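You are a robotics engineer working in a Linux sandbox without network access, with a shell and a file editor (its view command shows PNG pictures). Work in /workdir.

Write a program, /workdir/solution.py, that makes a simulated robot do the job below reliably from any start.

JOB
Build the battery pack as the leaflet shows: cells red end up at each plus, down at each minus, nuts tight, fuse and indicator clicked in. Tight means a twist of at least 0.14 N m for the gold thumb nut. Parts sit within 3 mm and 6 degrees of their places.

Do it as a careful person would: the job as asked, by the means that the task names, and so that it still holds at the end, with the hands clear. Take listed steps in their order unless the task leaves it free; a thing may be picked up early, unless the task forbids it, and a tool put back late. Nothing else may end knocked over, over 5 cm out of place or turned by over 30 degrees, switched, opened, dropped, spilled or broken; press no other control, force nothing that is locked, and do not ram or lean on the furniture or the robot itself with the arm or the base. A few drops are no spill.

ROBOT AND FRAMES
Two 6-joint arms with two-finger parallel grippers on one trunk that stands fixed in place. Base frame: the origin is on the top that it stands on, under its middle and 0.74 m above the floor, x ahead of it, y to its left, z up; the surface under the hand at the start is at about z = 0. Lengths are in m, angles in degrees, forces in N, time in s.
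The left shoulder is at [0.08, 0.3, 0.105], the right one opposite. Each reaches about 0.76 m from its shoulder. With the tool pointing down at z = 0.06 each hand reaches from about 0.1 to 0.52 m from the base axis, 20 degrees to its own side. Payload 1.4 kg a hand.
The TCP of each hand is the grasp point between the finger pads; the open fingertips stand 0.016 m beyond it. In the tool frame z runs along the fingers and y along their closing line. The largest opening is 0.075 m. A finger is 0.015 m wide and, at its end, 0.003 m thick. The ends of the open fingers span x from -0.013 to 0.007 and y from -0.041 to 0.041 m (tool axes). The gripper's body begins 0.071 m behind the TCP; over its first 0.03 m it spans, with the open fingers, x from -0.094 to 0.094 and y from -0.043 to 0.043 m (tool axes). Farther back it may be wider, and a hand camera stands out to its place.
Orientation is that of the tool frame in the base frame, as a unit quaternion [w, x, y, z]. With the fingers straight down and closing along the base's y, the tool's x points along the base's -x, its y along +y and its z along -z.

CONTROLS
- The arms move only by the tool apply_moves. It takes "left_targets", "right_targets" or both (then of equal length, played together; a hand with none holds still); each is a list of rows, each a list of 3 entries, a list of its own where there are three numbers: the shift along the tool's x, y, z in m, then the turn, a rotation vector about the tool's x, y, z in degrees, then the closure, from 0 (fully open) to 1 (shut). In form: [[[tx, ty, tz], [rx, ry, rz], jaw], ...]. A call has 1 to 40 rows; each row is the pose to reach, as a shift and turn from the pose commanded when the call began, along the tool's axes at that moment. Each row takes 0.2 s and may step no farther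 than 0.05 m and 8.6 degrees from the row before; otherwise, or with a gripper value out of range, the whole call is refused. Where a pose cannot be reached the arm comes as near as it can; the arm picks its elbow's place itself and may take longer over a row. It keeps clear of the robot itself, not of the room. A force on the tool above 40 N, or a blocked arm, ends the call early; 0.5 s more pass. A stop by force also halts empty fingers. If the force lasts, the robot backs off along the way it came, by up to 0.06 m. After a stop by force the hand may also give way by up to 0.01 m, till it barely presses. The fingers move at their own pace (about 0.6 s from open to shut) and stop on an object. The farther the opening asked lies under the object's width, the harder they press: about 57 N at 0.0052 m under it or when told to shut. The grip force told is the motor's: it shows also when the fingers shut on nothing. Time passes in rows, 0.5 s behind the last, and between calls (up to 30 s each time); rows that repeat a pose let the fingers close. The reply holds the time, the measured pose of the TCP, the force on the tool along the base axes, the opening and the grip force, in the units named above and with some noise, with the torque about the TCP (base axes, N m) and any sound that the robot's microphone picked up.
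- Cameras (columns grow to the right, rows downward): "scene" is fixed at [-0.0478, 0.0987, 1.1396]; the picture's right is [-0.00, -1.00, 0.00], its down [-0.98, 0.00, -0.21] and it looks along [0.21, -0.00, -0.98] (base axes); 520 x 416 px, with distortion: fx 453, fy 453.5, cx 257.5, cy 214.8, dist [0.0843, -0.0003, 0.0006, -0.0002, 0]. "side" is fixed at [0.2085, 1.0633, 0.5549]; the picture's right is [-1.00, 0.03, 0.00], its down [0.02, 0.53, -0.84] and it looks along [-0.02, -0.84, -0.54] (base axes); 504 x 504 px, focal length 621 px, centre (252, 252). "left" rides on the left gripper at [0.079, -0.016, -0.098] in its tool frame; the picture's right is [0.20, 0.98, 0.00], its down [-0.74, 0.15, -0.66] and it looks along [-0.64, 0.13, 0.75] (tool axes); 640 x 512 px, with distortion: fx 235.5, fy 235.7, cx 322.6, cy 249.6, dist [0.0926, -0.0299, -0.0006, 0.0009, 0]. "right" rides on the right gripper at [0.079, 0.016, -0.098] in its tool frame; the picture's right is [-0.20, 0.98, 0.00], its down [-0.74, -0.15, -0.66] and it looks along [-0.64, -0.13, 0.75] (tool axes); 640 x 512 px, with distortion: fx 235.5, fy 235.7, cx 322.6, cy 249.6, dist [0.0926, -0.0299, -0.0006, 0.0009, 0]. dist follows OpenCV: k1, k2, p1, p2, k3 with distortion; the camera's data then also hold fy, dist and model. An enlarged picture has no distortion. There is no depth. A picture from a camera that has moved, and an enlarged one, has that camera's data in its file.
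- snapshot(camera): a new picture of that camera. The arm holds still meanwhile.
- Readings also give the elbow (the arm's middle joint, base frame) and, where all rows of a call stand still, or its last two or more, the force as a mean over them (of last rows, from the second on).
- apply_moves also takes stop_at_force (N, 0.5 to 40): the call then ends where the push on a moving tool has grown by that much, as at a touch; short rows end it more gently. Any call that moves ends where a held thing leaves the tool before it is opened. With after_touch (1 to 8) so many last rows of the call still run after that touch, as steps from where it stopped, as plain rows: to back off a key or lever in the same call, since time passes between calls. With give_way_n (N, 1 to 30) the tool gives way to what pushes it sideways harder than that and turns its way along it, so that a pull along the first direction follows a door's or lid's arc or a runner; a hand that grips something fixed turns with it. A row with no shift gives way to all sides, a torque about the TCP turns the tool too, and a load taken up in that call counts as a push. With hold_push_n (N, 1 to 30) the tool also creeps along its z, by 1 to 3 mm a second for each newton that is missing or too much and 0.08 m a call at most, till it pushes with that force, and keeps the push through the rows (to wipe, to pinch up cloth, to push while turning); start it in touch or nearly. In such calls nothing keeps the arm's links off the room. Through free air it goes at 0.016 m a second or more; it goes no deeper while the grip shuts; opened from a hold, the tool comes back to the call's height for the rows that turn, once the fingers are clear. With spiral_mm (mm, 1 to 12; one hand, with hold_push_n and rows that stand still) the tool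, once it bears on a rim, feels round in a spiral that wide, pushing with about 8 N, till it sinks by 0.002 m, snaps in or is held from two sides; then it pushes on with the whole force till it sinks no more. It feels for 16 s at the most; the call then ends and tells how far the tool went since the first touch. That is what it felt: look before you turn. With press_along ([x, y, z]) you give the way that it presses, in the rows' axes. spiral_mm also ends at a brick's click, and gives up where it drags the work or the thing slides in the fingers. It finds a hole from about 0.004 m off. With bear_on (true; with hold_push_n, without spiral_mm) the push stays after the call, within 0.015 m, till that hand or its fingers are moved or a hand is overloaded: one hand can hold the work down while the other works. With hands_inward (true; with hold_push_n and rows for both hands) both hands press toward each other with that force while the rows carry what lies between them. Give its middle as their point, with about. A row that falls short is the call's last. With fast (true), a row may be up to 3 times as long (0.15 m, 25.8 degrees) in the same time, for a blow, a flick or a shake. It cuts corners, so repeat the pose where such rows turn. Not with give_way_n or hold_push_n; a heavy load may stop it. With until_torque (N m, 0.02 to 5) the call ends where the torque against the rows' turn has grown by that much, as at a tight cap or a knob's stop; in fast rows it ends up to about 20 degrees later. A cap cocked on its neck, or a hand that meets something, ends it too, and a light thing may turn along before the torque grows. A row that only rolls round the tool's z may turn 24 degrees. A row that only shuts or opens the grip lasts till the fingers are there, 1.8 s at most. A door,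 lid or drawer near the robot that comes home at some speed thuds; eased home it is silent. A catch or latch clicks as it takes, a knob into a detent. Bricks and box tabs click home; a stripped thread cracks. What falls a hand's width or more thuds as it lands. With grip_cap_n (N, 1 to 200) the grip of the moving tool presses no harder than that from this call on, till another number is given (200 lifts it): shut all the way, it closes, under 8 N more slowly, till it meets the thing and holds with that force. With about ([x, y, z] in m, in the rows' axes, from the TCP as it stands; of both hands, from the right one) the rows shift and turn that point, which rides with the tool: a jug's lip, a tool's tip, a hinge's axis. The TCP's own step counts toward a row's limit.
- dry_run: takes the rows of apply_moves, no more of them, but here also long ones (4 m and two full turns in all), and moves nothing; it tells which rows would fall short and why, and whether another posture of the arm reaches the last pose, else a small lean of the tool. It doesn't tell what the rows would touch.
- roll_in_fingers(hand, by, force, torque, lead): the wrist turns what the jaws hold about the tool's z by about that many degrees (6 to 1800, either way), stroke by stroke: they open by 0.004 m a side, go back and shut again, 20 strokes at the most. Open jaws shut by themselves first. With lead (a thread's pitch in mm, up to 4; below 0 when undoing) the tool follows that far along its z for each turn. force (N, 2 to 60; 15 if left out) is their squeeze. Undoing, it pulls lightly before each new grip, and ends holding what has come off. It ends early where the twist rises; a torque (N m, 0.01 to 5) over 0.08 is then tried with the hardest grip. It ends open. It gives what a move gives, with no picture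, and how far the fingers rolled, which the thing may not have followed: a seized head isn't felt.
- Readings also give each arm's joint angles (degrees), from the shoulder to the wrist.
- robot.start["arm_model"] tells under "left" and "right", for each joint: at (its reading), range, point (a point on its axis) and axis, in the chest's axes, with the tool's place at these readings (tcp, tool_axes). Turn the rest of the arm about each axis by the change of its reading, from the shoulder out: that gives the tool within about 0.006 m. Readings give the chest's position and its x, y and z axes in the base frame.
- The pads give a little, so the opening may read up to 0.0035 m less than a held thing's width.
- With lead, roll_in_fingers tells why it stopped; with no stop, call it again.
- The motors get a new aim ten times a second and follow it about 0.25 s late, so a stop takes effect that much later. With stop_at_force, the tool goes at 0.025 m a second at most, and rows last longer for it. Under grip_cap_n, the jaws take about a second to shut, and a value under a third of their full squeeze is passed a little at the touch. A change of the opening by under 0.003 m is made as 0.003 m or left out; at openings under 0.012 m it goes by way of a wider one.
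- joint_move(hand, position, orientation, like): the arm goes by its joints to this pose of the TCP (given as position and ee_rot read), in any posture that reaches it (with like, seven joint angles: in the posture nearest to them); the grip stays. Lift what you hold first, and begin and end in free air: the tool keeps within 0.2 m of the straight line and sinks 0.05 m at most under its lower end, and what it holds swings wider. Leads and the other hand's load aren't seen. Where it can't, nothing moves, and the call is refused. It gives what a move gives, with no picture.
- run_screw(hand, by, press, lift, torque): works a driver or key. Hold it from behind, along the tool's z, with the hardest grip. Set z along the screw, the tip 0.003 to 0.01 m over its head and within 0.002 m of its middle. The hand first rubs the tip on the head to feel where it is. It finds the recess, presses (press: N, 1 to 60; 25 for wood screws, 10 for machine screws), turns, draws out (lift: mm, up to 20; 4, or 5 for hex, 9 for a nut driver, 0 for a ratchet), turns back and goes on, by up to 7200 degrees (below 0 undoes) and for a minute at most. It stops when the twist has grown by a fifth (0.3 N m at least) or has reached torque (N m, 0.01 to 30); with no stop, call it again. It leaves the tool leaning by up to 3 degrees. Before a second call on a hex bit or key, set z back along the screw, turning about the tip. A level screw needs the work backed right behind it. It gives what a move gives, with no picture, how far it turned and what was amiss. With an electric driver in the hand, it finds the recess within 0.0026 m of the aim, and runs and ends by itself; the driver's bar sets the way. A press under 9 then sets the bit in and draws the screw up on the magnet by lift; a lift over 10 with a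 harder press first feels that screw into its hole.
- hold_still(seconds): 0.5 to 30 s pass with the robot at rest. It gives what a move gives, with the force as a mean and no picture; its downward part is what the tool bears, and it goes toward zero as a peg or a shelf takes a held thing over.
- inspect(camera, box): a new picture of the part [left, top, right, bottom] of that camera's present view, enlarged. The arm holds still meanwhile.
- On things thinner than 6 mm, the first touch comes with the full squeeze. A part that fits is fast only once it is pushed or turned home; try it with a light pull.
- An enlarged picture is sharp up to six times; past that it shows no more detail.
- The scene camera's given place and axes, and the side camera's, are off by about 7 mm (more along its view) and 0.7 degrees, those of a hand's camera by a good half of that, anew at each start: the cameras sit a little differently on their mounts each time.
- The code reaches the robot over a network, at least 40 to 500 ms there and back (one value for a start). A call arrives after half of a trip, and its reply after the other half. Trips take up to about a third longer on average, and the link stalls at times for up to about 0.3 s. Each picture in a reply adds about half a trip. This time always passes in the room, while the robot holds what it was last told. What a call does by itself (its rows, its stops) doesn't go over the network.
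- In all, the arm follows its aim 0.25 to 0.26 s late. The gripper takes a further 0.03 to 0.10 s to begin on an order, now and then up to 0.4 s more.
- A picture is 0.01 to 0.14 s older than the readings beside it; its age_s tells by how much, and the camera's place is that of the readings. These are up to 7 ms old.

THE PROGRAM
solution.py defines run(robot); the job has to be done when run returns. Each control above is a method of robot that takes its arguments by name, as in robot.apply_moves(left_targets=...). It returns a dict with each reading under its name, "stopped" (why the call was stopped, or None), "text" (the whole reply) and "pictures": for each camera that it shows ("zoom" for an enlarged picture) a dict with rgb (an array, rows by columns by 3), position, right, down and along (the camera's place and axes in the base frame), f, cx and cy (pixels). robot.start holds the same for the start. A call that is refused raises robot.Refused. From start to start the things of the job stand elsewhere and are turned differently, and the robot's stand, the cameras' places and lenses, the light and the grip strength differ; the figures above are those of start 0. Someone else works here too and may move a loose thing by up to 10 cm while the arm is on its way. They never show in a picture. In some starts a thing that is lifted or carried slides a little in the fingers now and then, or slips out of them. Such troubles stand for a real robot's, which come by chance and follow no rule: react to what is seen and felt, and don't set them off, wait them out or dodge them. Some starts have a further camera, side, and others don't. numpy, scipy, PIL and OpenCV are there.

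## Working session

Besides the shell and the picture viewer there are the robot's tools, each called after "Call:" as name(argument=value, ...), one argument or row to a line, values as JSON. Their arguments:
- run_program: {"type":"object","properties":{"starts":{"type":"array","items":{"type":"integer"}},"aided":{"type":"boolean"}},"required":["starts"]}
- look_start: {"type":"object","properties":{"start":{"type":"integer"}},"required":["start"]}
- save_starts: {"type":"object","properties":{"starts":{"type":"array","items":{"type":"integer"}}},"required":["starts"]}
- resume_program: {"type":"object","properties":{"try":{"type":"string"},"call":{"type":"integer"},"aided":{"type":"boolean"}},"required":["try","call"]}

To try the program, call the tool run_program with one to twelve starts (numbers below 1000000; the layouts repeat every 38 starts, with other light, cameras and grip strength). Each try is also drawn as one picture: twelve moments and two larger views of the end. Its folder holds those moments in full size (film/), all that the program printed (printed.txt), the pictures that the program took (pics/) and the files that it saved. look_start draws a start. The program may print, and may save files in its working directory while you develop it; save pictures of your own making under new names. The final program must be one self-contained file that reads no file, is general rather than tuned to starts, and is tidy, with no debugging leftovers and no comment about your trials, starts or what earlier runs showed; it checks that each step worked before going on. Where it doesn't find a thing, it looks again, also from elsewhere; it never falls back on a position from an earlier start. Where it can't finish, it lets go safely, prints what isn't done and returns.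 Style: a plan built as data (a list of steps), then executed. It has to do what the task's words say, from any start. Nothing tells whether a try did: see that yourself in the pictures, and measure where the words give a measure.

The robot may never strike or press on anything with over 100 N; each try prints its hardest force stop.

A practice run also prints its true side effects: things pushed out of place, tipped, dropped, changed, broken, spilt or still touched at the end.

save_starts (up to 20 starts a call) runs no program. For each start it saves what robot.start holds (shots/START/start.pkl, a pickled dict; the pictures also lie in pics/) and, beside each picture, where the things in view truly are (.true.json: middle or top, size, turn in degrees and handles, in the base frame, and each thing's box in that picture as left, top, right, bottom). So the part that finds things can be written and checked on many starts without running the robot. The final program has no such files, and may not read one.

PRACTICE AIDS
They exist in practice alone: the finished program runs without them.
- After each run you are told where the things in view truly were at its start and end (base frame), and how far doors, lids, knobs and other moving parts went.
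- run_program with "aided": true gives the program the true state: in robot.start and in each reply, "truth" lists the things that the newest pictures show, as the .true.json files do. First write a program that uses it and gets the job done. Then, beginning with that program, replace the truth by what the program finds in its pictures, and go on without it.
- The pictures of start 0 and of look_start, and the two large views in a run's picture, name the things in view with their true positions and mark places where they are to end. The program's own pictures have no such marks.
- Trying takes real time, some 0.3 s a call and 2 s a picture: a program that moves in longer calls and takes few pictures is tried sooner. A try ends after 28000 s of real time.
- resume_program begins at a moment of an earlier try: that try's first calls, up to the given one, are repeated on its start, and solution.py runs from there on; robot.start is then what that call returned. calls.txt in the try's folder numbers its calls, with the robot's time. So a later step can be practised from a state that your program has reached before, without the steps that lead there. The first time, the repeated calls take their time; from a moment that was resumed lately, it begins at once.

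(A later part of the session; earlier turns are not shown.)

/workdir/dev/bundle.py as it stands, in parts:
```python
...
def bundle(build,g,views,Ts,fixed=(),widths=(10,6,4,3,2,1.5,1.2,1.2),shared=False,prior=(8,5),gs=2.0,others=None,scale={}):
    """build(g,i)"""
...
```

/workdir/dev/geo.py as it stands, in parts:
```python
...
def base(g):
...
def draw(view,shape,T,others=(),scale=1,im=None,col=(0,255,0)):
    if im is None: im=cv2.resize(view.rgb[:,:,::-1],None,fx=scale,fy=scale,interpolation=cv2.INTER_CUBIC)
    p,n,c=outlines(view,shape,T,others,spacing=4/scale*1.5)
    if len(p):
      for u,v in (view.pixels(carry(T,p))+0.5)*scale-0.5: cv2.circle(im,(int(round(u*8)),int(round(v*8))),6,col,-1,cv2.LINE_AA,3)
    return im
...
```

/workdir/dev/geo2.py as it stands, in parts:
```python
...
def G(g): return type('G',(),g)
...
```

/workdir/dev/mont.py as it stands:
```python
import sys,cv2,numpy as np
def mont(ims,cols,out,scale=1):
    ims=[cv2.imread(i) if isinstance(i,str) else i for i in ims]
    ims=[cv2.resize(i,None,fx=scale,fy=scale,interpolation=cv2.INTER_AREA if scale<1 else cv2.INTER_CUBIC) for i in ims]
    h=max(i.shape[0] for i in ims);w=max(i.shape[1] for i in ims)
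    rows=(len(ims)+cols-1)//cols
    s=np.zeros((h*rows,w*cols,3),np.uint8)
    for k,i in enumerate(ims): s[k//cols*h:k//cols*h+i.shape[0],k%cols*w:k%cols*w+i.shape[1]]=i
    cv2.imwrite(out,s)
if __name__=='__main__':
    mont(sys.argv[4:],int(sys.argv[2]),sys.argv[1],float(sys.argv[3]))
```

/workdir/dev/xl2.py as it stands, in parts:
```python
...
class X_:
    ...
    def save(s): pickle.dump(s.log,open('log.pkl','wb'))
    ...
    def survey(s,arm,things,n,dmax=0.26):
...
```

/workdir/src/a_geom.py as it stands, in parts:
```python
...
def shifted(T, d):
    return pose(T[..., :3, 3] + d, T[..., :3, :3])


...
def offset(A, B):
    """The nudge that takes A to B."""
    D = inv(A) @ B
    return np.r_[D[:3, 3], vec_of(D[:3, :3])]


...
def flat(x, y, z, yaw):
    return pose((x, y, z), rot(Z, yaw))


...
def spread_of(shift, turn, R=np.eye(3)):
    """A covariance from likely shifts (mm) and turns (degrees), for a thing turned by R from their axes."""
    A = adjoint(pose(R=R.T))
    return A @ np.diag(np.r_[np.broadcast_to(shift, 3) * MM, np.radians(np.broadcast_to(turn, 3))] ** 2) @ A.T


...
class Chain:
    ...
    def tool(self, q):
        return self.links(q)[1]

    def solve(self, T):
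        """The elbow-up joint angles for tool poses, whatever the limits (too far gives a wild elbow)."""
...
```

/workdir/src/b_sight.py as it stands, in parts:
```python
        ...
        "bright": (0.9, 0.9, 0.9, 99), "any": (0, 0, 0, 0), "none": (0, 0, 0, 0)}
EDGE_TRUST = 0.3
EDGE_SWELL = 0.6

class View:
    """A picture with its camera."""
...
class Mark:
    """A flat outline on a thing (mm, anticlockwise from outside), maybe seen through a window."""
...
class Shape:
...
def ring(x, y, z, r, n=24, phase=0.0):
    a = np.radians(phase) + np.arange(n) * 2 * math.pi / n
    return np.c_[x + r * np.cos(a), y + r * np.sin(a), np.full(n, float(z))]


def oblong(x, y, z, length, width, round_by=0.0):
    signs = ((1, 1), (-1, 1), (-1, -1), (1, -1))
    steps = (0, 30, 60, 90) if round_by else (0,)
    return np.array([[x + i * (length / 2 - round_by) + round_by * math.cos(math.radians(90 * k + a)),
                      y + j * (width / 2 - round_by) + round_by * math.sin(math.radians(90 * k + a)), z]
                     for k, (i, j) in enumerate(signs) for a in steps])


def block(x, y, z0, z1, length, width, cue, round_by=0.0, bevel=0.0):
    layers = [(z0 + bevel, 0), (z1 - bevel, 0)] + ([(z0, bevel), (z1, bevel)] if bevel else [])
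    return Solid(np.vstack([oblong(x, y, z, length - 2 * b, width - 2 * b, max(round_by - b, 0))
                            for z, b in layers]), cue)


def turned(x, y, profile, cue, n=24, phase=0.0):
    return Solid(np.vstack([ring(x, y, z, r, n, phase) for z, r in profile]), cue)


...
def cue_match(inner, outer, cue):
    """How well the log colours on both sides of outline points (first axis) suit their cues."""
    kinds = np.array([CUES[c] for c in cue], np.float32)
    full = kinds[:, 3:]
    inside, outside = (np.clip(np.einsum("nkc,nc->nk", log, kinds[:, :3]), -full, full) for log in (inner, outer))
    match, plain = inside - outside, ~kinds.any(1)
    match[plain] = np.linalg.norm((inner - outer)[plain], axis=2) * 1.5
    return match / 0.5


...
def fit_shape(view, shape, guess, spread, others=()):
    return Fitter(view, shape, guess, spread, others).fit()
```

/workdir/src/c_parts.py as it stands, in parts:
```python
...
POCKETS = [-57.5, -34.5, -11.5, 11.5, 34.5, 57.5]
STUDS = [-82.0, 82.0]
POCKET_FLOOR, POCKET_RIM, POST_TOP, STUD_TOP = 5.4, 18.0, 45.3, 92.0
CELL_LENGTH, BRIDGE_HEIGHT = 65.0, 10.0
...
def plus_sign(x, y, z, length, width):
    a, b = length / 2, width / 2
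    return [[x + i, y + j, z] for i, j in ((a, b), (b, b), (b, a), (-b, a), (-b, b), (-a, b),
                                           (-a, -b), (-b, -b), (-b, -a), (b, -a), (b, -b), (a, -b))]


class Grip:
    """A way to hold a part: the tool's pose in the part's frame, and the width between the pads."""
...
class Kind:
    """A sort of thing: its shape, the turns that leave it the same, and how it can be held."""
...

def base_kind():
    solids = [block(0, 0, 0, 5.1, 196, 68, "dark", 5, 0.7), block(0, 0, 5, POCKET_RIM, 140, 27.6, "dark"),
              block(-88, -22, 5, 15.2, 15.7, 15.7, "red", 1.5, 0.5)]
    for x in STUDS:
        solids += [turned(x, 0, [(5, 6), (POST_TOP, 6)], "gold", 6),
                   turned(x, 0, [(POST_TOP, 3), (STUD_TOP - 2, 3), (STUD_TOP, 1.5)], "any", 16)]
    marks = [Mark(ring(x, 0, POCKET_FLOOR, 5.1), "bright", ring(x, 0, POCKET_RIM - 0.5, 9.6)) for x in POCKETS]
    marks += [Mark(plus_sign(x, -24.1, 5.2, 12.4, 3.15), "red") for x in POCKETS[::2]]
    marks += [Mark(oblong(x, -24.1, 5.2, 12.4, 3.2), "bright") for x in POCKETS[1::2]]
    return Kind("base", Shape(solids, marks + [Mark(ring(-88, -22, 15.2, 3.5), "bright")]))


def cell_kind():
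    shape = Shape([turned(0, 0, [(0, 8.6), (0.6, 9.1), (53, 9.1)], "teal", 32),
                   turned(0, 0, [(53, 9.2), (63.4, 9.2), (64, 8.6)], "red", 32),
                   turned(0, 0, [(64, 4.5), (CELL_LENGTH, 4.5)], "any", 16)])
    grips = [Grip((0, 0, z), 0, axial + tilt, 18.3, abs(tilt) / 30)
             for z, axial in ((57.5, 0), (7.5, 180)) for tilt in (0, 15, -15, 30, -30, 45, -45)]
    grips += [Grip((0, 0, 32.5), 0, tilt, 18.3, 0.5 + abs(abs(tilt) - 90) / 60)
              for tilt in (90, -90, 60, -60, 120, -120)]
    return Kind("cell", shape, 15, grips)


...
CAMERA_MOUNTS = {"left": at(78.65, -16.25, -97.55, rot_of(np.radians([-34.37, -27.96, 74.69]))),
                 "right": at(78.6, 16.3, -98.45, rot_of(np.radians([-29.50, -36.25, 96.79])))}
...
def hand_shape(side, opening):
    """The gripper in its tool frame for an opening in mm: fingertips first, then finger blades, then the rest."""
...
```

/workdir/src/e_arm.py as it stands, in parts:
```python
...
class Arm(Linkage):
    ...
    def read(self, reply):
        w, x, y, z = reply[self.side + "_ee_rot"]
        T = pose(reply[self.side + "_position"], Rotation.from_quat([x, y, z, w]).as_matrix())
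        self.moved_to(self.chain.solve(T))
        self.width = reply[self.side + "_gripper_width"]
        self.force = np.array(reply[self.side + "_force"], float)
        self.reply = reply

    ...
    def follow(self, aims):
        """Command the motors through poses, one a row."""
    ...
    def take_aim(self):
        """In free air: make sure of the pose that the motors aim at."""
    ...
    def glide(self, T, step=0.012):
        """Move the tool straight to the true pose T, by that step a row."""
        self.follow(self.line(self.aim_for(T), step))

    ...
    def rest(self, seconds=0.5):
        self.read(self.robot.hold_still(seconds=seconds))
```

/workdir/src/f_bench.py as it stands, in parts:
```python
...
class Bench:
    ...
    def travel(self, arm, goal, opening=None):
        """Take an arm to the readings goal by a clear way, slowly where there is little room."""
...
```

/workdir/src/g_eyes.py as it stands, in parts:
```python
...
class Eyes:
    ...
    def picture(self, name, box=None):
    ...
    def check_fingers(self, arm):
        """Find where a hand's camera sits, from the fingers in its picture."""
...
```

```bash
cd /workdir; head -62 runs/012_start7/printed.txt; cd runs/012_start7; python3 ../../dev/mont.py ../../view/a.png 4 0.65 v03*.png v05*.png v07*.png v08*.png v12*.png v14*.png v15*.png v16*.png
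```

```text
fingers 1.0 96 [-1.66 -1.77 -2.24 -0.03 -0.23  0.02]
fingers 0.9912009510856293 101 [ 1.82 -1.18  6.56 -0.18 -0.11 -0.04]
  look 0 survey base 0.81/735 d=[  1.7 -13.4  -7.3] a=3.7 creep 1.1
  look 1 survey base 0.97/708 d=[ 0.3 -1.   0.9] a=0.3 creep 0.9
  look 2 survey base 0.96/706 d=[ 0.5 -0.1  0.9] a=0.4 creep 1.2
cell 0
  best 2 room [11.1 30. ] [32. 25. 86. 72. 89. 99.]
  look 3 hover cell 0.59/150 d=[0. 0. 0.] a=0.0 creep 1.1
  settle 0.4029064450339295
  look 4 near cell 0.57/152 d=[0. 0. 0.] a=0.0 creep 0.7
  settle 1.3063545835136188 [ 0.54  0.62  1.71  0.13 -0.    0.05]
  width 0.0168 52.0 [ 0.49  0.74  1.82  0.13 -0.   -0.01] [1.2 0.3 0.3]
  look 5 held cell 0.61/113 d=[-0.1  1.1 -1.5] a=1.3 creep 1.1
  in hand [-0.55  0.06  0.56  0.66 -1.12  0.09] 0.0168
  best 23 room [13.6 14.7] [58. 29. 80. 75. 88. 41.]
  look 6 above base 0.88/418 d=[-0.6 -0.  -0.2] a=0.4; cell 0.72/93 d=[-0.1 -0.2 -0. ] a=0.2 creep 1.1
  settle 0.24699972535503648
  look 7 mouth base 0.91/417 d=[ 0.1  0.  -0.1] a=0.1; cell 0.75/103 d=[-0.  -0.  -0.1] a=0.1 creep 0.7
  settle 0.86360252512437
  h 12 [-0.56 -0.24 14.29] [0.01 0.06] [0.3 0.4 0. ]
  h 9 [-0.54 -0.24 12.36] [0.   0.15] [ 0.5  0.  -1. ]
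  h 6 [-0.67 -0.09  8.65] [-0.    0.05] [0.5 1.9 0.5]
  h 3 [-0.66 -0.23  6.46] [-0.    0.05] [ 0.1  0.1 -0.1]
  h 0 [-0.47 -0.3   3.26] [-0.1  -0.08] [ 0.5  0.2 -1. ]
  h -2 [-0.35 -0.29  2.07] [-0.1  -0.08] [0.5 0.5 1.8]
  h -4 [-0.14 -0.4   1.87] [-0.1  -0.08] [1.3 0.3 3.7]
  h -7 [-0.13 -0.35  1.78] [-0.1  -0.08] [-0.1  0.8  5. ]
  look 8 in base 0.92/442 d=[0.7 0.3 0. ] a=0.1; cell 0.72/72 d=[-0.2  0.1  0.3] a=0.3 creep 1.0
    [-0.7   0.28  2.45] [ 0.08 -0.34]
  look 9 done base 0.90/456 d=[-1.1  0.1  0. ] a=0.1; cell 0.73/115 d=[-0.7 -0.1 -0.2] a=0.6 creep 0.7
    [-1.28  0.24  2.24] [ 0.58 -0.09]
cell 2
  best 5 room [16.6 30. ] [27. 25. 86. 72. 89. 50.]
  look 10 hover cell 0.59/151 d=[0. 0. 0.] a=0.0 creep 0.5
  settle 0.7404772889428183
  look 11 near cell 0.61/152 d=[ 3.6 -0.7  0.6] a=3.8 creep 1.0
  settle 1.055496447255866 [ 0.83 -0.12  1.11  0.2   0.09 -0.05]
  width 0.0168 52.1 [ 0.69 -0.17  1.03  0.2   0.09 -0.04] [0.1 0.5 0.9]
  look 12 held cell 0.70/115 d=[-2.6  1.4 -0.8] a=2.1 creep 0.8
  in hand [-0.85 -1.84  0.46 -1.8   0.58 -0.01] 0.0168
  best 23 room [18.2 22.8] [57. 34. 72. 75. 89. -4.]
  look 13 above base 0.98/593 d=[-0.4  0.3 -0.2] a=0.0; cell 0.78/113 d=[-0.  -0.1  0.3] a=0.2 creep 0.9
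  settle 0.6413143879035066
  look 14 mouth base 0.97/607 d=[-0.   0.2 -0.1] a=0.0; cell 0.78/108 d=[-0.  -0.1  0.2] a=0.1 creep 1.2
  settle 1.034117976789105
  h 12 [-0.07 -0.05 16.72] [-0.13 -0.16] [0.7 1.1 9.5]
  h 9 [ 0.02  0.02 16.54] [-0.21 -0.24] [ 0.   1.6 11.7]
  h 6 [ 0.07  0.11 16.35] [-0.5  -0.65] [ 0.9  0.3 12.4]
  h 3 [ 0.15  0.12 16.17] [-0.58 -0.72] [ 0.7  1.5 14. ]
  h 0 [ 0.14  0.23 16.1 ] [-0.65 -0.86] [-0.1  0.6 13.9]
  h -2 [ 0.13  0.1  15.92] [-0.73 -0.93] [ 0.3  0.5 15.1]
  h -4 [-0.02  0.29 15.79] [-0.87 -1.21] [ 0.6  0.9 15.4]
  h -7 [ 0.11  0.37 15.71] [-0.95 -1.28] [ 0.9 -0.1 17.6]
  look 15 in base 0.98/604 d=[-0.4  0.1 -0.9] a=0.1; cell 0.78/108 d=[-0.  -0.   0.1] a=0.1 creep 0.9
    [ 0.97  0.88 16.99] [-1.12 -1.46]
  look 16 done base 0.96/581 d=[ 0.4 -0.3  0.6] a=0.1; cell 0.46/117 d=[0. 0. 0.] a=0.0 creep 0.8
    [ 0.95  0.93 16.91] [-1.12 -1.47]
cell 1
  best 8 room [12.9 30. ] [25. 22. 90. 70. 90.  3.]
  look 17 hover cell 0.61/151 d=[1.9 1.6 0. ] a=1.6 creep 1.2
  settle 2.2512519835282445
  look 18 near cell 0.63/155 d=[ 0.7 -0.1  0.1] a=1.1 creep 0.7
```

View /workdir/view/a.png

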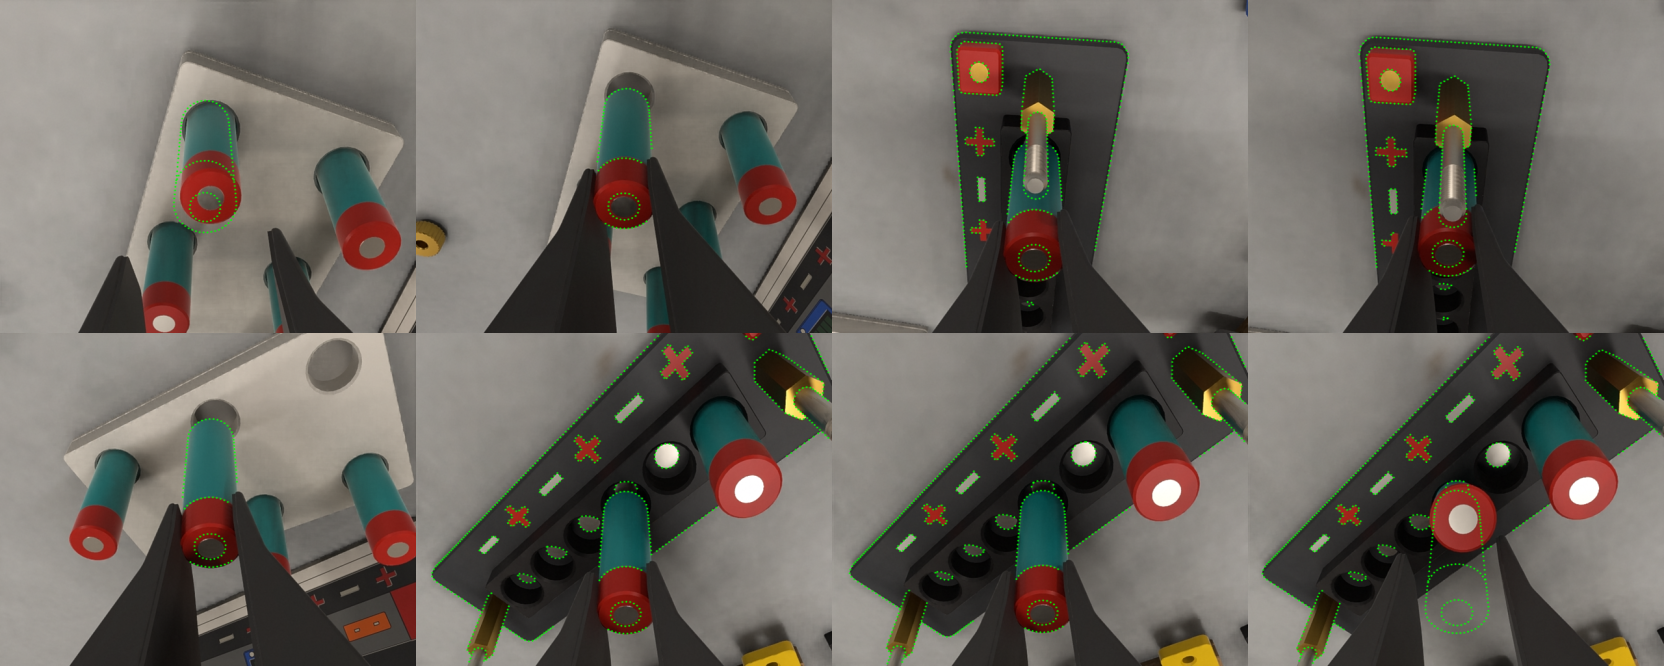

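```bash
cd /workdir; cat > dev/geo4.py <<'E'
from bundle import *
from c_parts import hand_shape,POCKETS,STUDS,plus_sign
def views_of(path,kind,sel=None):
    V=[];T=[];O=[]
    for e in pickle.load(open(path,'rb')):
        if e['kind']==kind and (sel is None or e['n'] in sel):
            v=View(dict(rgb=e['rgb'],right=X,down=Y,along=Z,position=np.zeros(3),f=e['f'][0],fy=e['f'][1],cx=e['c'][0],cy=e['c'][1],dist=e['dist']))
            V.append(v);T.append(e['T']);O.append([(Shape(hand_shape(e['side'],e['open']).solids[:8]),e['tool'],0.0015)])
    return V,T,O
def cell(g,i=0):
    g=G(g)
    return Shape([turned(0,0,[(0,g.r-g.b0),(g.b0,g.r),(g.zr,g.r)],'teal',32),turned(0,0,[(g.zr,g.rr),(g.zt-g.b1,g.rr),(g.zt,g.rr-g.b1)],'red',32)],[Mark(ring(0,0,g.zb,g.rb),'any')])
def base2(g,i=0):
    g=G(g)
    S=[block(0,0,0,g.pz,196,68,'dark',5,.7),block(0,0,g.pz,g.bz,g.bl,g.bw,'any'),block(g.tx,g.ty,g.pz,g.tz,g.tl,g.tl,'red',1.5,.5)]
    for x in STUDS: S+=[turned(x,0,[(5,6),(g.hz,6)],'gold',6),turned(x,0,[(g.hz,3),(g.sz-g.sb,3),(g.sz,g.sr)],'any',16)]
    M=[Mark(ring(x,0,g.dz,g.dr),'bright',ring(x,0,g.mz,g.mr)) for x in POCKETS]+[Mark(ring(x,0,g.mz,g.mr),'dark') for x in POCKETS]
    M+=[Mark(plus_sign(x,g.my,g.pz,12.4,3.15),'red') for x in POCKETS[::2]]+[Mark(oblong(x,g.my,g.pz,12.4,3.2),'bright') for x in POCKETS[1::2]]+[Mark(ring(g.tx,g.ty,g.tz,3.5),'bright')]
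    return Shape(S,M)
if __name__=='__main__':
  if sys.argv[1]=='cell':
    V,T,O=views_of('runs/012_start7/log.pkl','cell',(5,6,12,13,14,18,19,11))
    g=dict(r=9.1,b0=.8,zr=52,rr=9.2,zt=64.5,b1=.8,zb=65,rb=4)
    T=[fit_shape(v,cell(g),t,spread_of(2,(2,2,.01)),o).T for v,t,o in zip(V,T,O)]
    g,T=bundle(cell,g,V,T,others=O,prior=(1.5,1.5),widths=(8,6,4,3,2,1.5,1.2,1.2),fixed=('zb',))
    mont([draw(v,cell(g),t,o) for v,t,o in zip(V,T,O)][::3],3,'view/cell.png')
  else:
    V,T,O=views_of('runs/012_start7/log.pkl','base',(0,1,2))
    for e,t in pickle.load(open('dev/basefits.pkl','rb'))[:10:2]: V.append(View(e['pic']));T.append(t);O.append(())
    g=dict(pz=5.1,bz=21,bl=140,bw=27,tx=-88,ty=-22,tz=15.2,tl=15.7,hz=45.3,sz=92,sb=1,sr=2.2,dz=8,dr=5,mz=21,mr=9.7,my=-24.1)
    g,T=bundle(base2,g,V,T,others=O,prior=(1,.5),widths=(5,4,3,2,1.5,1.2,1.2))
    mont([draw(v,base2(g),t,o) for v,t,o in zip(V,T,O)][:3],3,'view/base.png')
E
(timeout 550 python3 dev/geo4.py cell >/tmp/a.txt 2>&1 & timeout 550 python3 dev/geo4.py base; wait); cat /tmp/a.txt; python3 dev/mont.py view/a.png 1 0.9 view/cell.png view/base.png
```

```text
scores [0.89 0.93 0.93 0.89 0.89 0.92 0.87 0.9 ]
pz=5.75(0.08), bz=19.81(0.10), bl=139.74(0.12), bw=27.65(0.07), tx=-88.08(0.04), ty=-21.97(0.06), tz=15.64(0.14), tl=15.72(0.07), hz=45.76(0.13), sz=89.78(0.27), sb=2.27(0.35), sr=1.90(0.22), dz=6.04(0.15), dr=5.00(0.06), mz=19.92(0.08), mr=10.62(0.02), my=-23.87(0.04)
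scores [0.92 0.91 0.78 0.95 1.   1.   0.78 0.98]
r=8.99(0.05), b0=1.33(0.67), zr=51.83(0.14), rr=8.94(0.07), zt=64.96(0.20), b1=0.83(0.19), rb=3.89(0.03)
```

View /workdir/view/a.png

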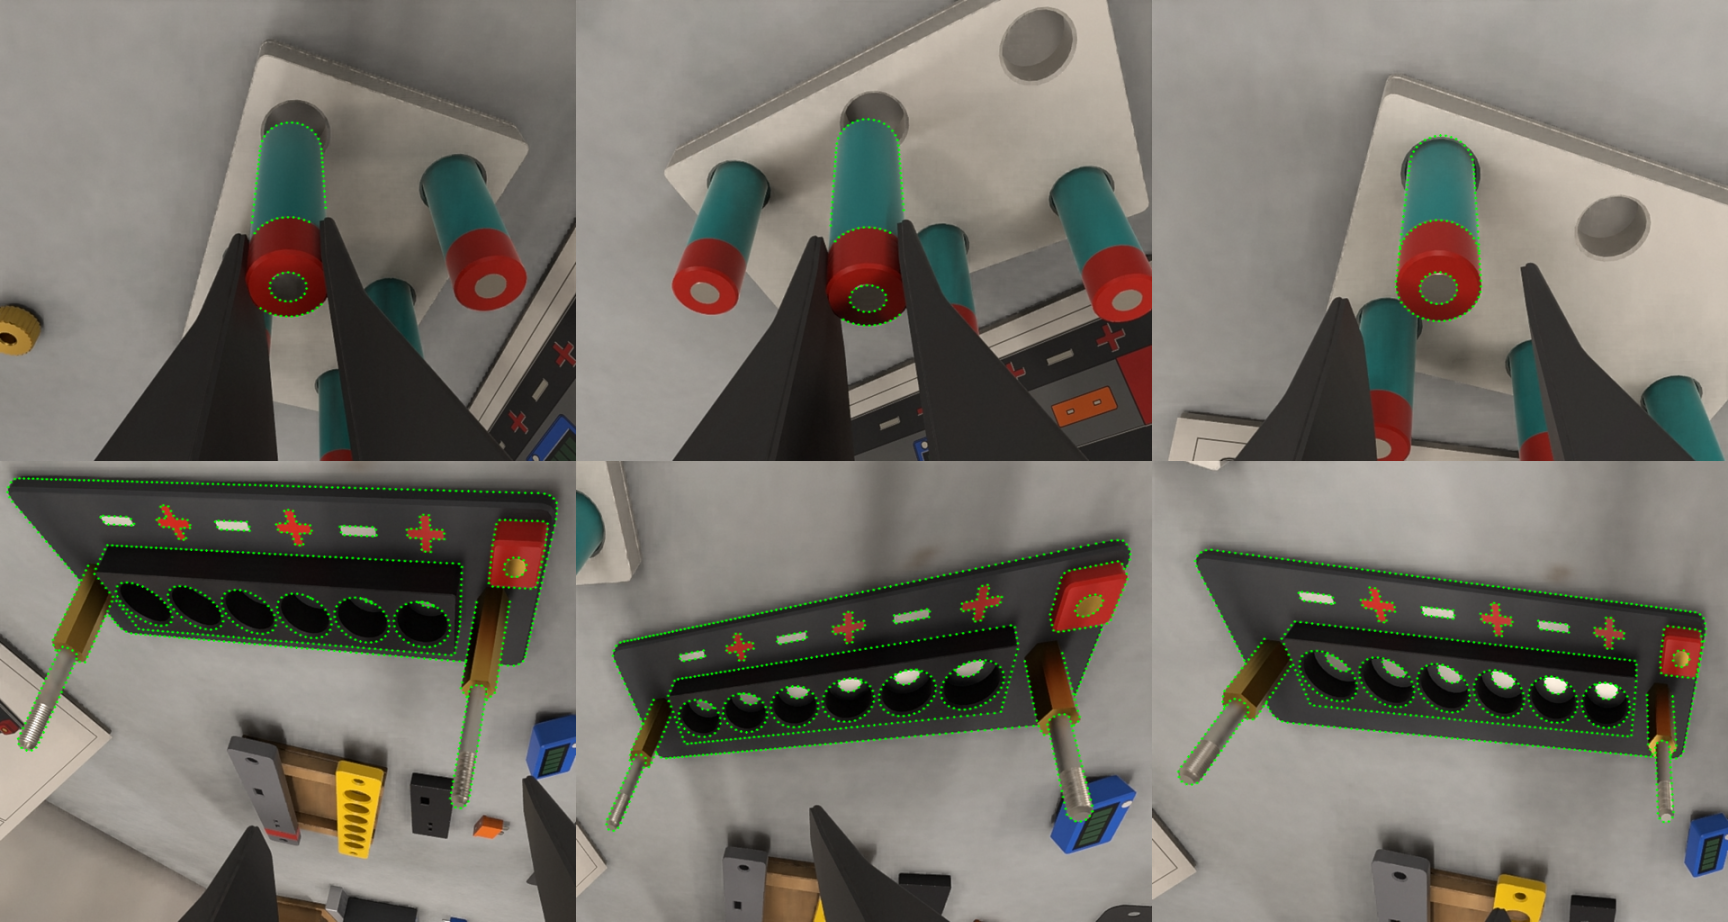

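```bash
cd /workdir; python3 - <<'E'
s=open('src/c_parts.py').read()
s=s.replace("POCKET_FLOOR, POCKET_RIM, POST_TOP, STUD_TOP = 5.4, 18.0, 45.3, 92.0","PLATE_TOP, POCKET_RIM, POST_TOP, STUD_TOP = 8.0, 22.0, 48.0, 92.0")
a=s.index("def base_kind");b=s.index("    grips = [Grip((0, 0, z), 0, axial")
s=s[:a]+'''def base_kind():
    solids = [block(0, 0, 2.1, PLATE_TOP - 0.1, 196, 68, "dark", 5, 0.7),
              block(0, 0, PLATE_TOP, POCKET_RIM, 139.8, 27.7, "any"),
              block(-88, -22, PLATE_TOP, 17.8, 15.7, 15.7, "red", 1.5, 0.5)]
    for x in STUDS:
        solids += [turned(x, 0, [(PLATE_TOP, 6), (POST_TOP, 6)], "gold", 6),
                   turned(x, 0, [(POST_TOP, 3), (STUD_TOP - 2, 3), (STUD_TOP, 1.9)], "any", 16)]
    mouths = [ring(x, 0, POCKET_RIM, 10.6) for x in POCKETS]
    marks = [Mark(mouth, "dark") for mouth in mouths]
    marks += [Mark(ring(x, 0, PLATE_TOP + 0.1, 5), "bright", mouth) for x, mouth in zip(POCKETS, mouths)]
    marks += [Mark(plus_sign(x, -24, PLATE_TOP, 12.4, 3.15), "red") for x in POCKETS[::2]]
    marks += [Mark(oblong(x, -24, PLATE_TOP, 12.4, 3.2), "bright") for x in POCKETS[1::2]]
    return Kind("base", Shape(solids, marks + [Mark(ring(-88, -22, 17.9, 3.5), "bright")]))


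def cell_kind():
    shape = Shape([turned(0, 0, [(0, 8.2), (0.8, 9), (52, 9)], "teal", 32),
                   turned(0, 0, [(52, 9.03), (64.2, 9.03), (CELL_LENGTH, 8.2)], "red", 32)],
                  [Mark(ring(0, 0, CELL_LENGTH, 3.95), "any")])
'''+s[b:]
s=s.replace("axial + tilt, 18.3,","axial + tilt, 18,").replace("0, tilt, 18.3,","0, tilt, 18,")
open('src/c_parts.py','w').write(s)
E
cat > solution.py <<'E'
import sys; sys.path.insert(0,'/workdir/dev')
from xl2 import *
def run(robot):
    x=X_(robot,7); L,R,b,e=x.L,x.R,x.b,x.e; base=x.t['base'][0]; J=[]
    b.furniture+=[(Shape([block(0,0,0,16,144,88,'none')]),flat(.376,-.11,0,-96)),(Shape([block(0,0,0,16,132,104,'none')]),flat(.3,.232,0,-99)),(Shape([block(0,0,0,250,200,600,'none')]),flat(.6,0,0,0))]
    try:
        for a in(L,R):
            a.take_aim(); a.glide(shifted(a.pose,[-0.12,0,0.04]),0.03); e.check_fingers(a)
        ind=x.t['indicator'][0]
        for a,th in((L,ind),(R,x.t['nut'][0])):
            x.survey(a,[base],2); Ms=[]
            for k in range(7):
                q0=a.q; x.survey(a,[th],1,0.17); q1=a.q; a.rest(); v=e.picture(a.side,[300,200,400,280]); a.read(a.reply)
                Ms.append(offset(CAMERA_MOUNTS[a.side],inv(a.chain.tool(a.q))@v.told)*U)
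                for i in range(5):
                    q0=a.q; d=b.rng.normal(0,1.0 if i<2 else 0.3,6); qa=a.chain.solve(a.aim)+d; a.follow([a.chain.tool(qa-d/2),a.chain.tool(qa)]); J.append((a.side,q0,a.q,qa,d))
            print(a.side,np.mean(Ms,0),np.std(Ms,0))
            b.travel(a,np.array([-20 if a is L else -20,-35,105,85,90,0.]))
    finally: x.save(); pickle.dump(J,open('J.pkl','wb'))
E
python3 -c "import solution"
```

```text
(no output)
```

Call:
run_program(
  starts=[7],
)

```text
start 7: the program ran to its end; ended at 170 s after 147 calls; force stops 0; side effects: none; picture: runs/013_start7/film.png
truly, at the start (base frame, m): pack base middle [0.268, 0.024, 0.046], turned 3.0 degrees; lithium cell middle [0.355, -0.056, 0.037], turned -96.0 degrees; lithium cell middle [0.349, -0.107, 0.037], turned -96.0 degrees; lithium cell middle [0.344, -0.159, 0.037], turned -96.0 degrees; lithium cell middle [0.409, -0.062, 0.037], turned -96.0 degrees; lithium cell middle [0.403, -0.113, 0.037], turned -96.0 degrees; lithium cell middle [0.397, -0.165, 0.037], turned -96.0 degrees; spacer frame middle [0.266, 0.238, 0.02], turned -99.0 degrees; contact bridge middle [0.335, 0.226, 0.021], turned -99.0 degrees; gold thumb nut middle [0.202, -0.166, 0.007], turned 174.0 degrees; gold thumb nut middle [0.255, -0.172, 0.007], turned -100.0 degrees; plug-in fuse middle [0.154, 0.246, 0.005], turned 79.0 degrees; charge indicator middle [0.142, 0.108, 0.008], turned -84.0 degrees; frame rest middle [0.3, 0.232, 0.008], turned -99.0 degrees; cell block middle [0.376, -0.11, 0.008], turned -96.0 degrees; fuse holder middle [0.205, 0.225, 0.005], turned -90.0 degrees
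truly, at the end (base frame, m): pack base middle [0.268, 0.024, 0.046], turned 3.0 degrees; lithium cell middle [0.355, -0.056, 0.037], turned -96.0 degrees; lithium cell middle [0.349, -0.107, 0.037], turned -96.0 degrees; lithium cell middle [0.344, -0.159, 0.037], turned -96.0 degrees; lithium cell middle [0.409, -0.062, 0.037], turned -96.0 degrees; lithium cell middle [0.403, -0.113, 0.037], turned -96.0 degrees; lithium cell middle [0.397, -0.165, 0.037], turned -96.0 degrees; spacer frame middle [0.266, 0.238, 0.02], turned -99.0 degrees; contact bridge middle [0.335, 0.226, 0.021], turned -99.0 degrees; gold thumb nut middle [0.202, -0.166, 0.007], turned 174.0 degrees; gold thumb nut middle [0.311, -0.237, 0.007], turned -95.0 degrees; plug-in fuse middle [0.154, 0.246, 0.005], turned 79.0 degrees; charge indicator middle [0.142, 0.108, 0.008], turned -84.0 degrees; fuse holder middle [0.205, 0.225, 0.005], turned -90.0 degrees; frame rest middle [0.3, 0.232, 0.008], turned -99.0 degrees; keypad board middle [0.24, -0.635, 0.027], turned -90.0 degrees
  look 0 survey base 0.91/986 d=[ -1.  -13.    1.6] a=2.8 creep 0.8
  look 1 survey base 0.92/1032 d=[-0.9  1.5  1.3] a=0.1 creep 0.3
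  look 2 survey indicator 0.99/237 d=[-0.7  0.4 -0. ] a=4.2 creep 0.9
  look 3 survey indicator 0.98/282 d=[-0.1 -0.6  1. ] a=0.5 creep 0.4
  look 4 survey indicator 0.70/210 d=[-1.3  1.7 -0.6] a=1.4 creep 0.8
  look 5 survey indicator 0.96/264 d=[-0.6 -0.  -0.2] a=0.7 creep 0.7
  look 6 survey indicator 0.70/234 d=[-0.5 -0.5  0. ] a=0.3 creep 0.6
  look 7 survey indicator 0.98/240 d=[ 0.4  1.2 -0.2] a=0.3 creep 0.6
  look 8 survey indicator 0.98/235 d=[ 0.4 -0.7  0.3] a=0.3 creep 1.0
left [ 0.12  0.21 -0.03 -0.04  0.02  0.09] [0.18 0.28 0.31 0.12 0.07 0.04]
  look 9 survey base 0.94/1169 d=[ -2.3 -12.8  -0.9] a=3.4 creep 1.3
  look 10 survey base 0.94/1107 d=[ 1.4 -2.7 -0.3] a=0.3 creep 1.1
  look 11 survey nut 0.89/89 d=[ 0.3  0.8 -1.8] a=0.2 creep 0.6
  look 12 survey nut 0.72/105 d=[ 0.6 -0.3 -0.2] a=0.4 creep 0.8
  look 13 survey nut 0.61/99 d=[-1.8  0.2 -1.9] a=1.2 creep 0.8
  look 14 survey nut 0.54/99 d=[0. 0. 0.] a=0.0 creep 1.3
  look 15 survey nut 0.92/107 d=[ 0.5  1.  -0. ] a=0.2 creep 1.0
  look 16 survey nut 0.92/98 d=[0.8 0.9 0.3] a=0.2 creep 0.9
  look 17 survey nut 0.60/100 d=[ 0.2  0.5 -0.3] a=0.1 creep 1.2
right [ 0.07 -0.28 -0.07 -0.01  0.02  0.07] [0.44 0.35 0.33 0.1  0.13 0.07]
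```

```bash
cd /workdir; python3 - <<'E'
import pickle,numpy as np
np.set_printoptions(precision=2,suppress=True,linewidth=170)
J=pickle.load(open('runs/013_start7/J.pkl','rb'))
for side in('left','right'):
    D=[j for j in J if j[0]==side]; mv=np.array([j[2]-j[1] for j in D]); er=np.array([j[3]-j[2] for j in D]); d=np.array([j[4] for j in D])
    print(side)
    for k in range(6):
        p=er[mv[:,k]>0.25,k];n=er[mv[:,k]<-0.25,k]; st=np.abs(mv[:,k])<0.05
        print(k,'pos %.2f±%.2f neg %.2f±%.2f'%(p.mean(),p.std(),n.mean(),n.std()),len(p),len(n),'stuck',st.sum(),er[st,k].min(initial=0).round(2),er[st,k].max(initial=0).round(2))
for j in J[:10]: print(j[4],j[2]-j[1],j[3]-j[2])
E
cd runs/013_start7; python3 ../../dev/mont.py ../../view/a.png 4 0.65 v03*.png v04*.png v06*.png v07*.png v11*.png v12*.png v13*.png v14*.png
```

```text
left
0 pos 0.13±0.13 neg -0.26±0.23 11 5 stuck 5 -0.13 0.03
1 pos 0.34±0.17 neg -0.41±0.16 8 4 stuck 7 -0.48 0.1
2 pos 0.34±0.15 neg nan±nan 13 0 stuck 8 -0.37 0.34
3 pos 0.23±0.13 neg -0.18±0.16 4 7 stuck 8 -0.26 0.22
4 pos 0.22±0.21 neg -0.30±0.11 10 4 stuck 8 -0.31 0.57
5 pos 0.24±0.24 neg -0.15±0.24 9 8 stuck 4 -0.67 0.0
right
0 pos 0.18±0.16 neg -0.21±0.15 5 10 stuck 4 -0.4 0.0
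1 pos 0.11±0.20 neg -0.15±0.21 7 12 stuck 6 -0.26 0.08
2 pos 0.45±0.05 neg -0.42±0.12 3 14 stuck 7 -0.65 0.06
3 pos 0.13±0.14 neg -0.39±0.19 3 9 stuck 5 -0.21 0.26
4 pos 0.18±0.14 neg -0.37±0.15 7 10 stuck 5 -0.14 0.21
5 pos 0.22±0.13 neg -0.12±0.16 7 8 stuck 11 -0.31 0.4
[0.79 1.62 1.34 0.43 1.44 0.31] [0.57 1.34 1.1  0.05 1.14 0.49] [0.38 0.48 0.48 0.15 0.12 0.44]
[-0.27 -0.67  0.11  0.11 -1.72  0.26] [-0.07  0.03  0.31  0.19 -1.16  0.44] [ 0.18 -0.22  0.28  0.07 -0.44  0.25]
[ 0.39 -0.16  0.7  -0.23  0.14  0.37] [ 0.4  -0.08  0.93 -0.24 -0.07  0.29] [ 0.17 -0.3   0.06  0.08 -0.23  0.33]
[ 0.37  0.17  0.06  0.18 -0.39 -0.1 ] [ 0.25  0.05 -0.01  0.03 -0.31  0.08] [ 0.28 -0.18  0.13  0.22 -0.31  0.15]
[-0.29  0.17  0.49 -0.14  0.02  0.57] [ 0.02  0.08  0.26  0.08 -0.02  0.38] [-0.03 -0.09  0.35  0.   -0.26  0.33]
[ 0.14  0.65  0.44 -0.51  0.8  -0.08] [ 0.22  0.73  0.14 -0.66  0.3  -0.13] [-0.15  0.35  0.41 -0.15  0.16 -0.4 ]
[ 1.59 -0.26 -0.37 -0.44  1.43 -1.29] [ 1.24 -0.01  0.1  -0.49  1.11 -0.96] [ 0.19  0.1  -0.05 -0.11  0.48 -0.73]
[0.05 0.71 0.53 0.03 0.05 0.35] [ 0.07  0.26  0.22  0.04  0.23 -0.19] [ 0.17  0.54  0.26 -0.12  0.3  -0.19]
[ 0.19  0.36 -0.05  0.32 -0.2  -0.44] [ 0.25  0.49 -0.1   0.13 -0.07 -0.21] [ 0.11  0.41  0.31  0.07  0.17 -0.42]
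[ 0.04  0.11 -0.09  0.31  0.37 -0.06] [-0.11  0.28  0.21  0.15 -0.03 -0.49] [0.26 0.24 0.01 0.23 0.57 0.  ]<stdin>:9: RuntimeWarning: Mean of empty slice.
numpy/_core/_methods.py:144: RuntimeWarning: invalid value encountered in scalar divide
  ret = ret.dtype.type(ret / rcount)
numpy/_core/_methods.py:222: RuntimeWarning: Degrees of freedom <= 0 for slice
  ret = _var(a, axis=axis, dtype=dtype, out=out, ddof=ddof,
numpy/_core/_methods.py:180: RuntimeWarning: invalid value encountered in divide
  arrmean = um.true_divide(arrmean, div, out=arrmean,
numpy/_core/_methods.py:214: RuntimeWarning: invalid value encountered in scalar divide
  ret = ret.dtype.type(ret / rcount)
```

View /workdir/view/a.png

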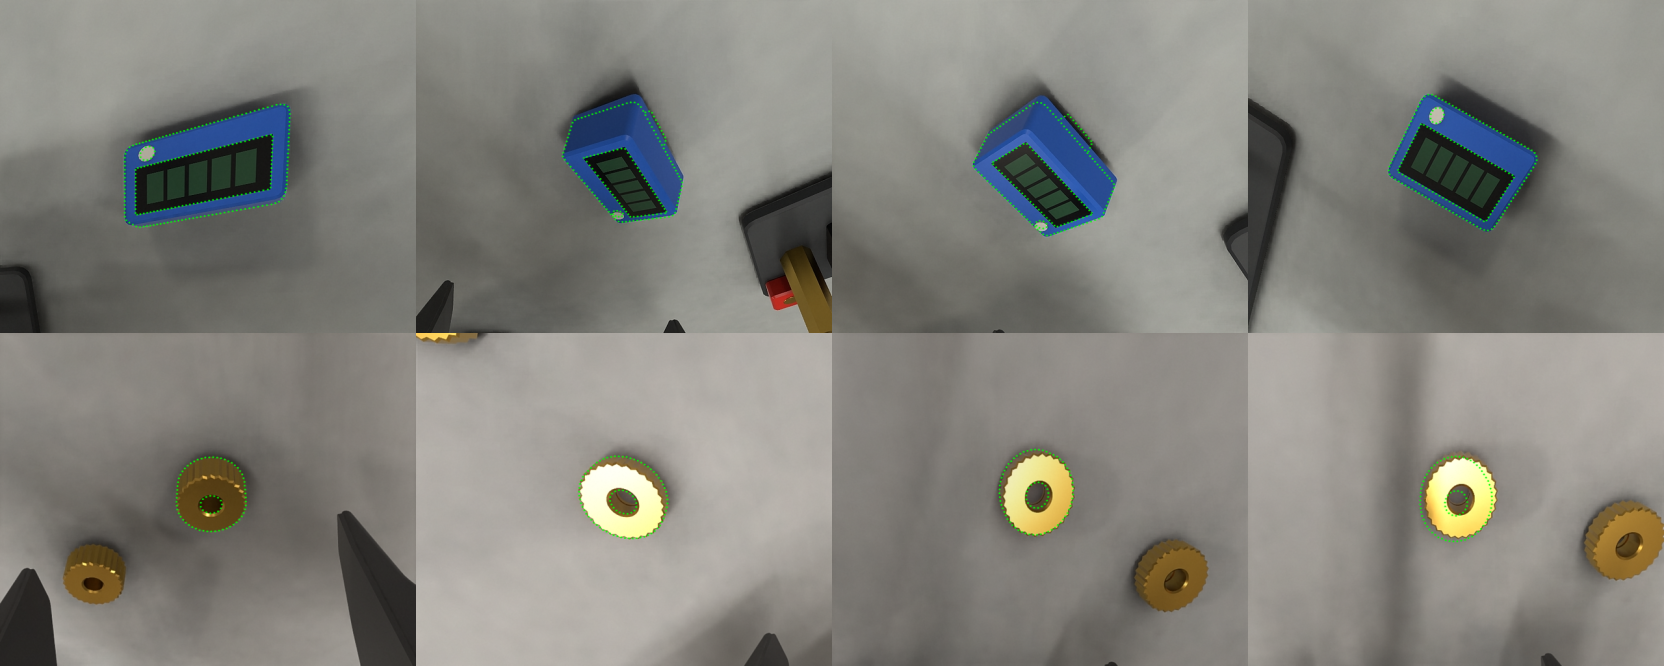

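```bash
cd /workdir; python3 - <<'E'
s=open('src/b_sight.py').read()
old=s[s.index("    inside, outside = (np.clip(np.einsum"):s.index("    match, plain = inside")]
s=s.replace(old,'''    shiny = (np.asarray(cue) == "gold")[:, None]
    inside, outside = (np.clip(np.einsum("nkc,nc->nk", log, kinds[:, :3])
                               + shiny * 10 * np.maximum(log[..., 0] - GLARE, 0), -full, full) for log in (inner, outer))
''')
s=s.replace("EDGE_TRUST = 0.3\n","GLARE = math.log(218 + 12)\nEDGE_TRUST = 0.3\n")
open('src/b_sight.py','w').write(s)
E
cat > dev/geo5.py <<'E'
from geo4 import *
def nut(g,i=0):
    g=G(g); return Shape([turned(0,0,[(g.z0,g.r),(13,g.r)],'gold'),turned(0,0,[(0,g.rc),(g.z0,g.rc)],'gold')],[Mark(ring(0,0,13-g.d,g.rh),'dark')])
def ind(g,i=0):
    g=G(g); return Shape([block(0,0,g.z0,20,36,g.w,'blue',g.r,g.b),block(0,5,0,g.z0,g.pl,g.pw,'dark')],[Mark(oblong(0,g.wy,g.wz,g.wl,g.ww),'dark'),Mark(ring(g.dx,g.dy,g.dz,g.dr),'bright')])
k=sys.argv[1]; build,g={'nut':(nut,dict(z0=4,r=10.2,rc=6.5,d=.5,rh=3.8)),'indicator':(ind,dict(z0=7,w=22,r=2.5,b=.8,pl=11.6,pw=4.6,wy=2.4,wz=20,wl=30,ww=13,dx=12,dy=-7.4,dz=20.2,dr=1.8))}[k]
V,T,O=views_of('runs/013_start7/log.pkl',k)
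g,T=bundle(build,g,V,T,others=O,prior=(1,.7),widths=(8,6,4,3,2,1.5,1.2,1.2),gs=1.5)
mont([draw(v,build(g),t,o)[100:400,120:520] for v,t,o in zip(V,T,O)][:4],4,'view/%s.png'%k)
E
(timeout 550 python3 dev/geo5.py nut >/tmp/a.txt 2>&1 & timeout 550 python3 dev/geo5.py indicator; wait); cat /tmp/a.txt; python3 dev/mont.py view/a.png 1 1 view/nut.png view/indicator.png; grep -c . runs/013_start7/calls.txt; head -20 runs/013_start7/calls.txt
```

```text
scores [1.   1.   0.98 1.   0.98 1.   1.  ]
z0=6.30(0.44), w=21.86(0.04), r=2.00(0.08), b=0.54(0.22), pl=13.50(0.64), pw=5.34(0.34), wy=2.17(0.03), wz=20.20(0.21), wl=29.97(0.05), ww=13.03(0.03), dx=12.03(0.05), dy=-7.39(0.05), dz=20.96(0.22), dr=2.00(0.03)
scores [0.86 0.93 0.77 0.74 0.93 0.92 0.86]
z0=4.45(0.17), r=10.26(0.03), rc=6.50(1.50), d=-0.91(0.13), rh=3.98(0.02)
147
1 0.8 s joint_move
2 2.4 s apply_moves
3 2.5 s inspect
4 3.3 s joint_move
5 4.9 s apply_moves
6 5.0 s inspect
7 7.9 s apply_moves
8 8.0 s inspect
9 9.3 s apply_moves
10 9.3 s inspect
11 12.7 s apply_moves
12 12.8 s inspect
13 14.0 s hold_still
14 14.1 s inspect
15 15.1 s apply_moves
16 16.1 s apply_moves
17 17.1 s apply_moves
18 18.0 s apply_moves
19 19.0 s apply_moves
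20 21.8 s apply_moves
```

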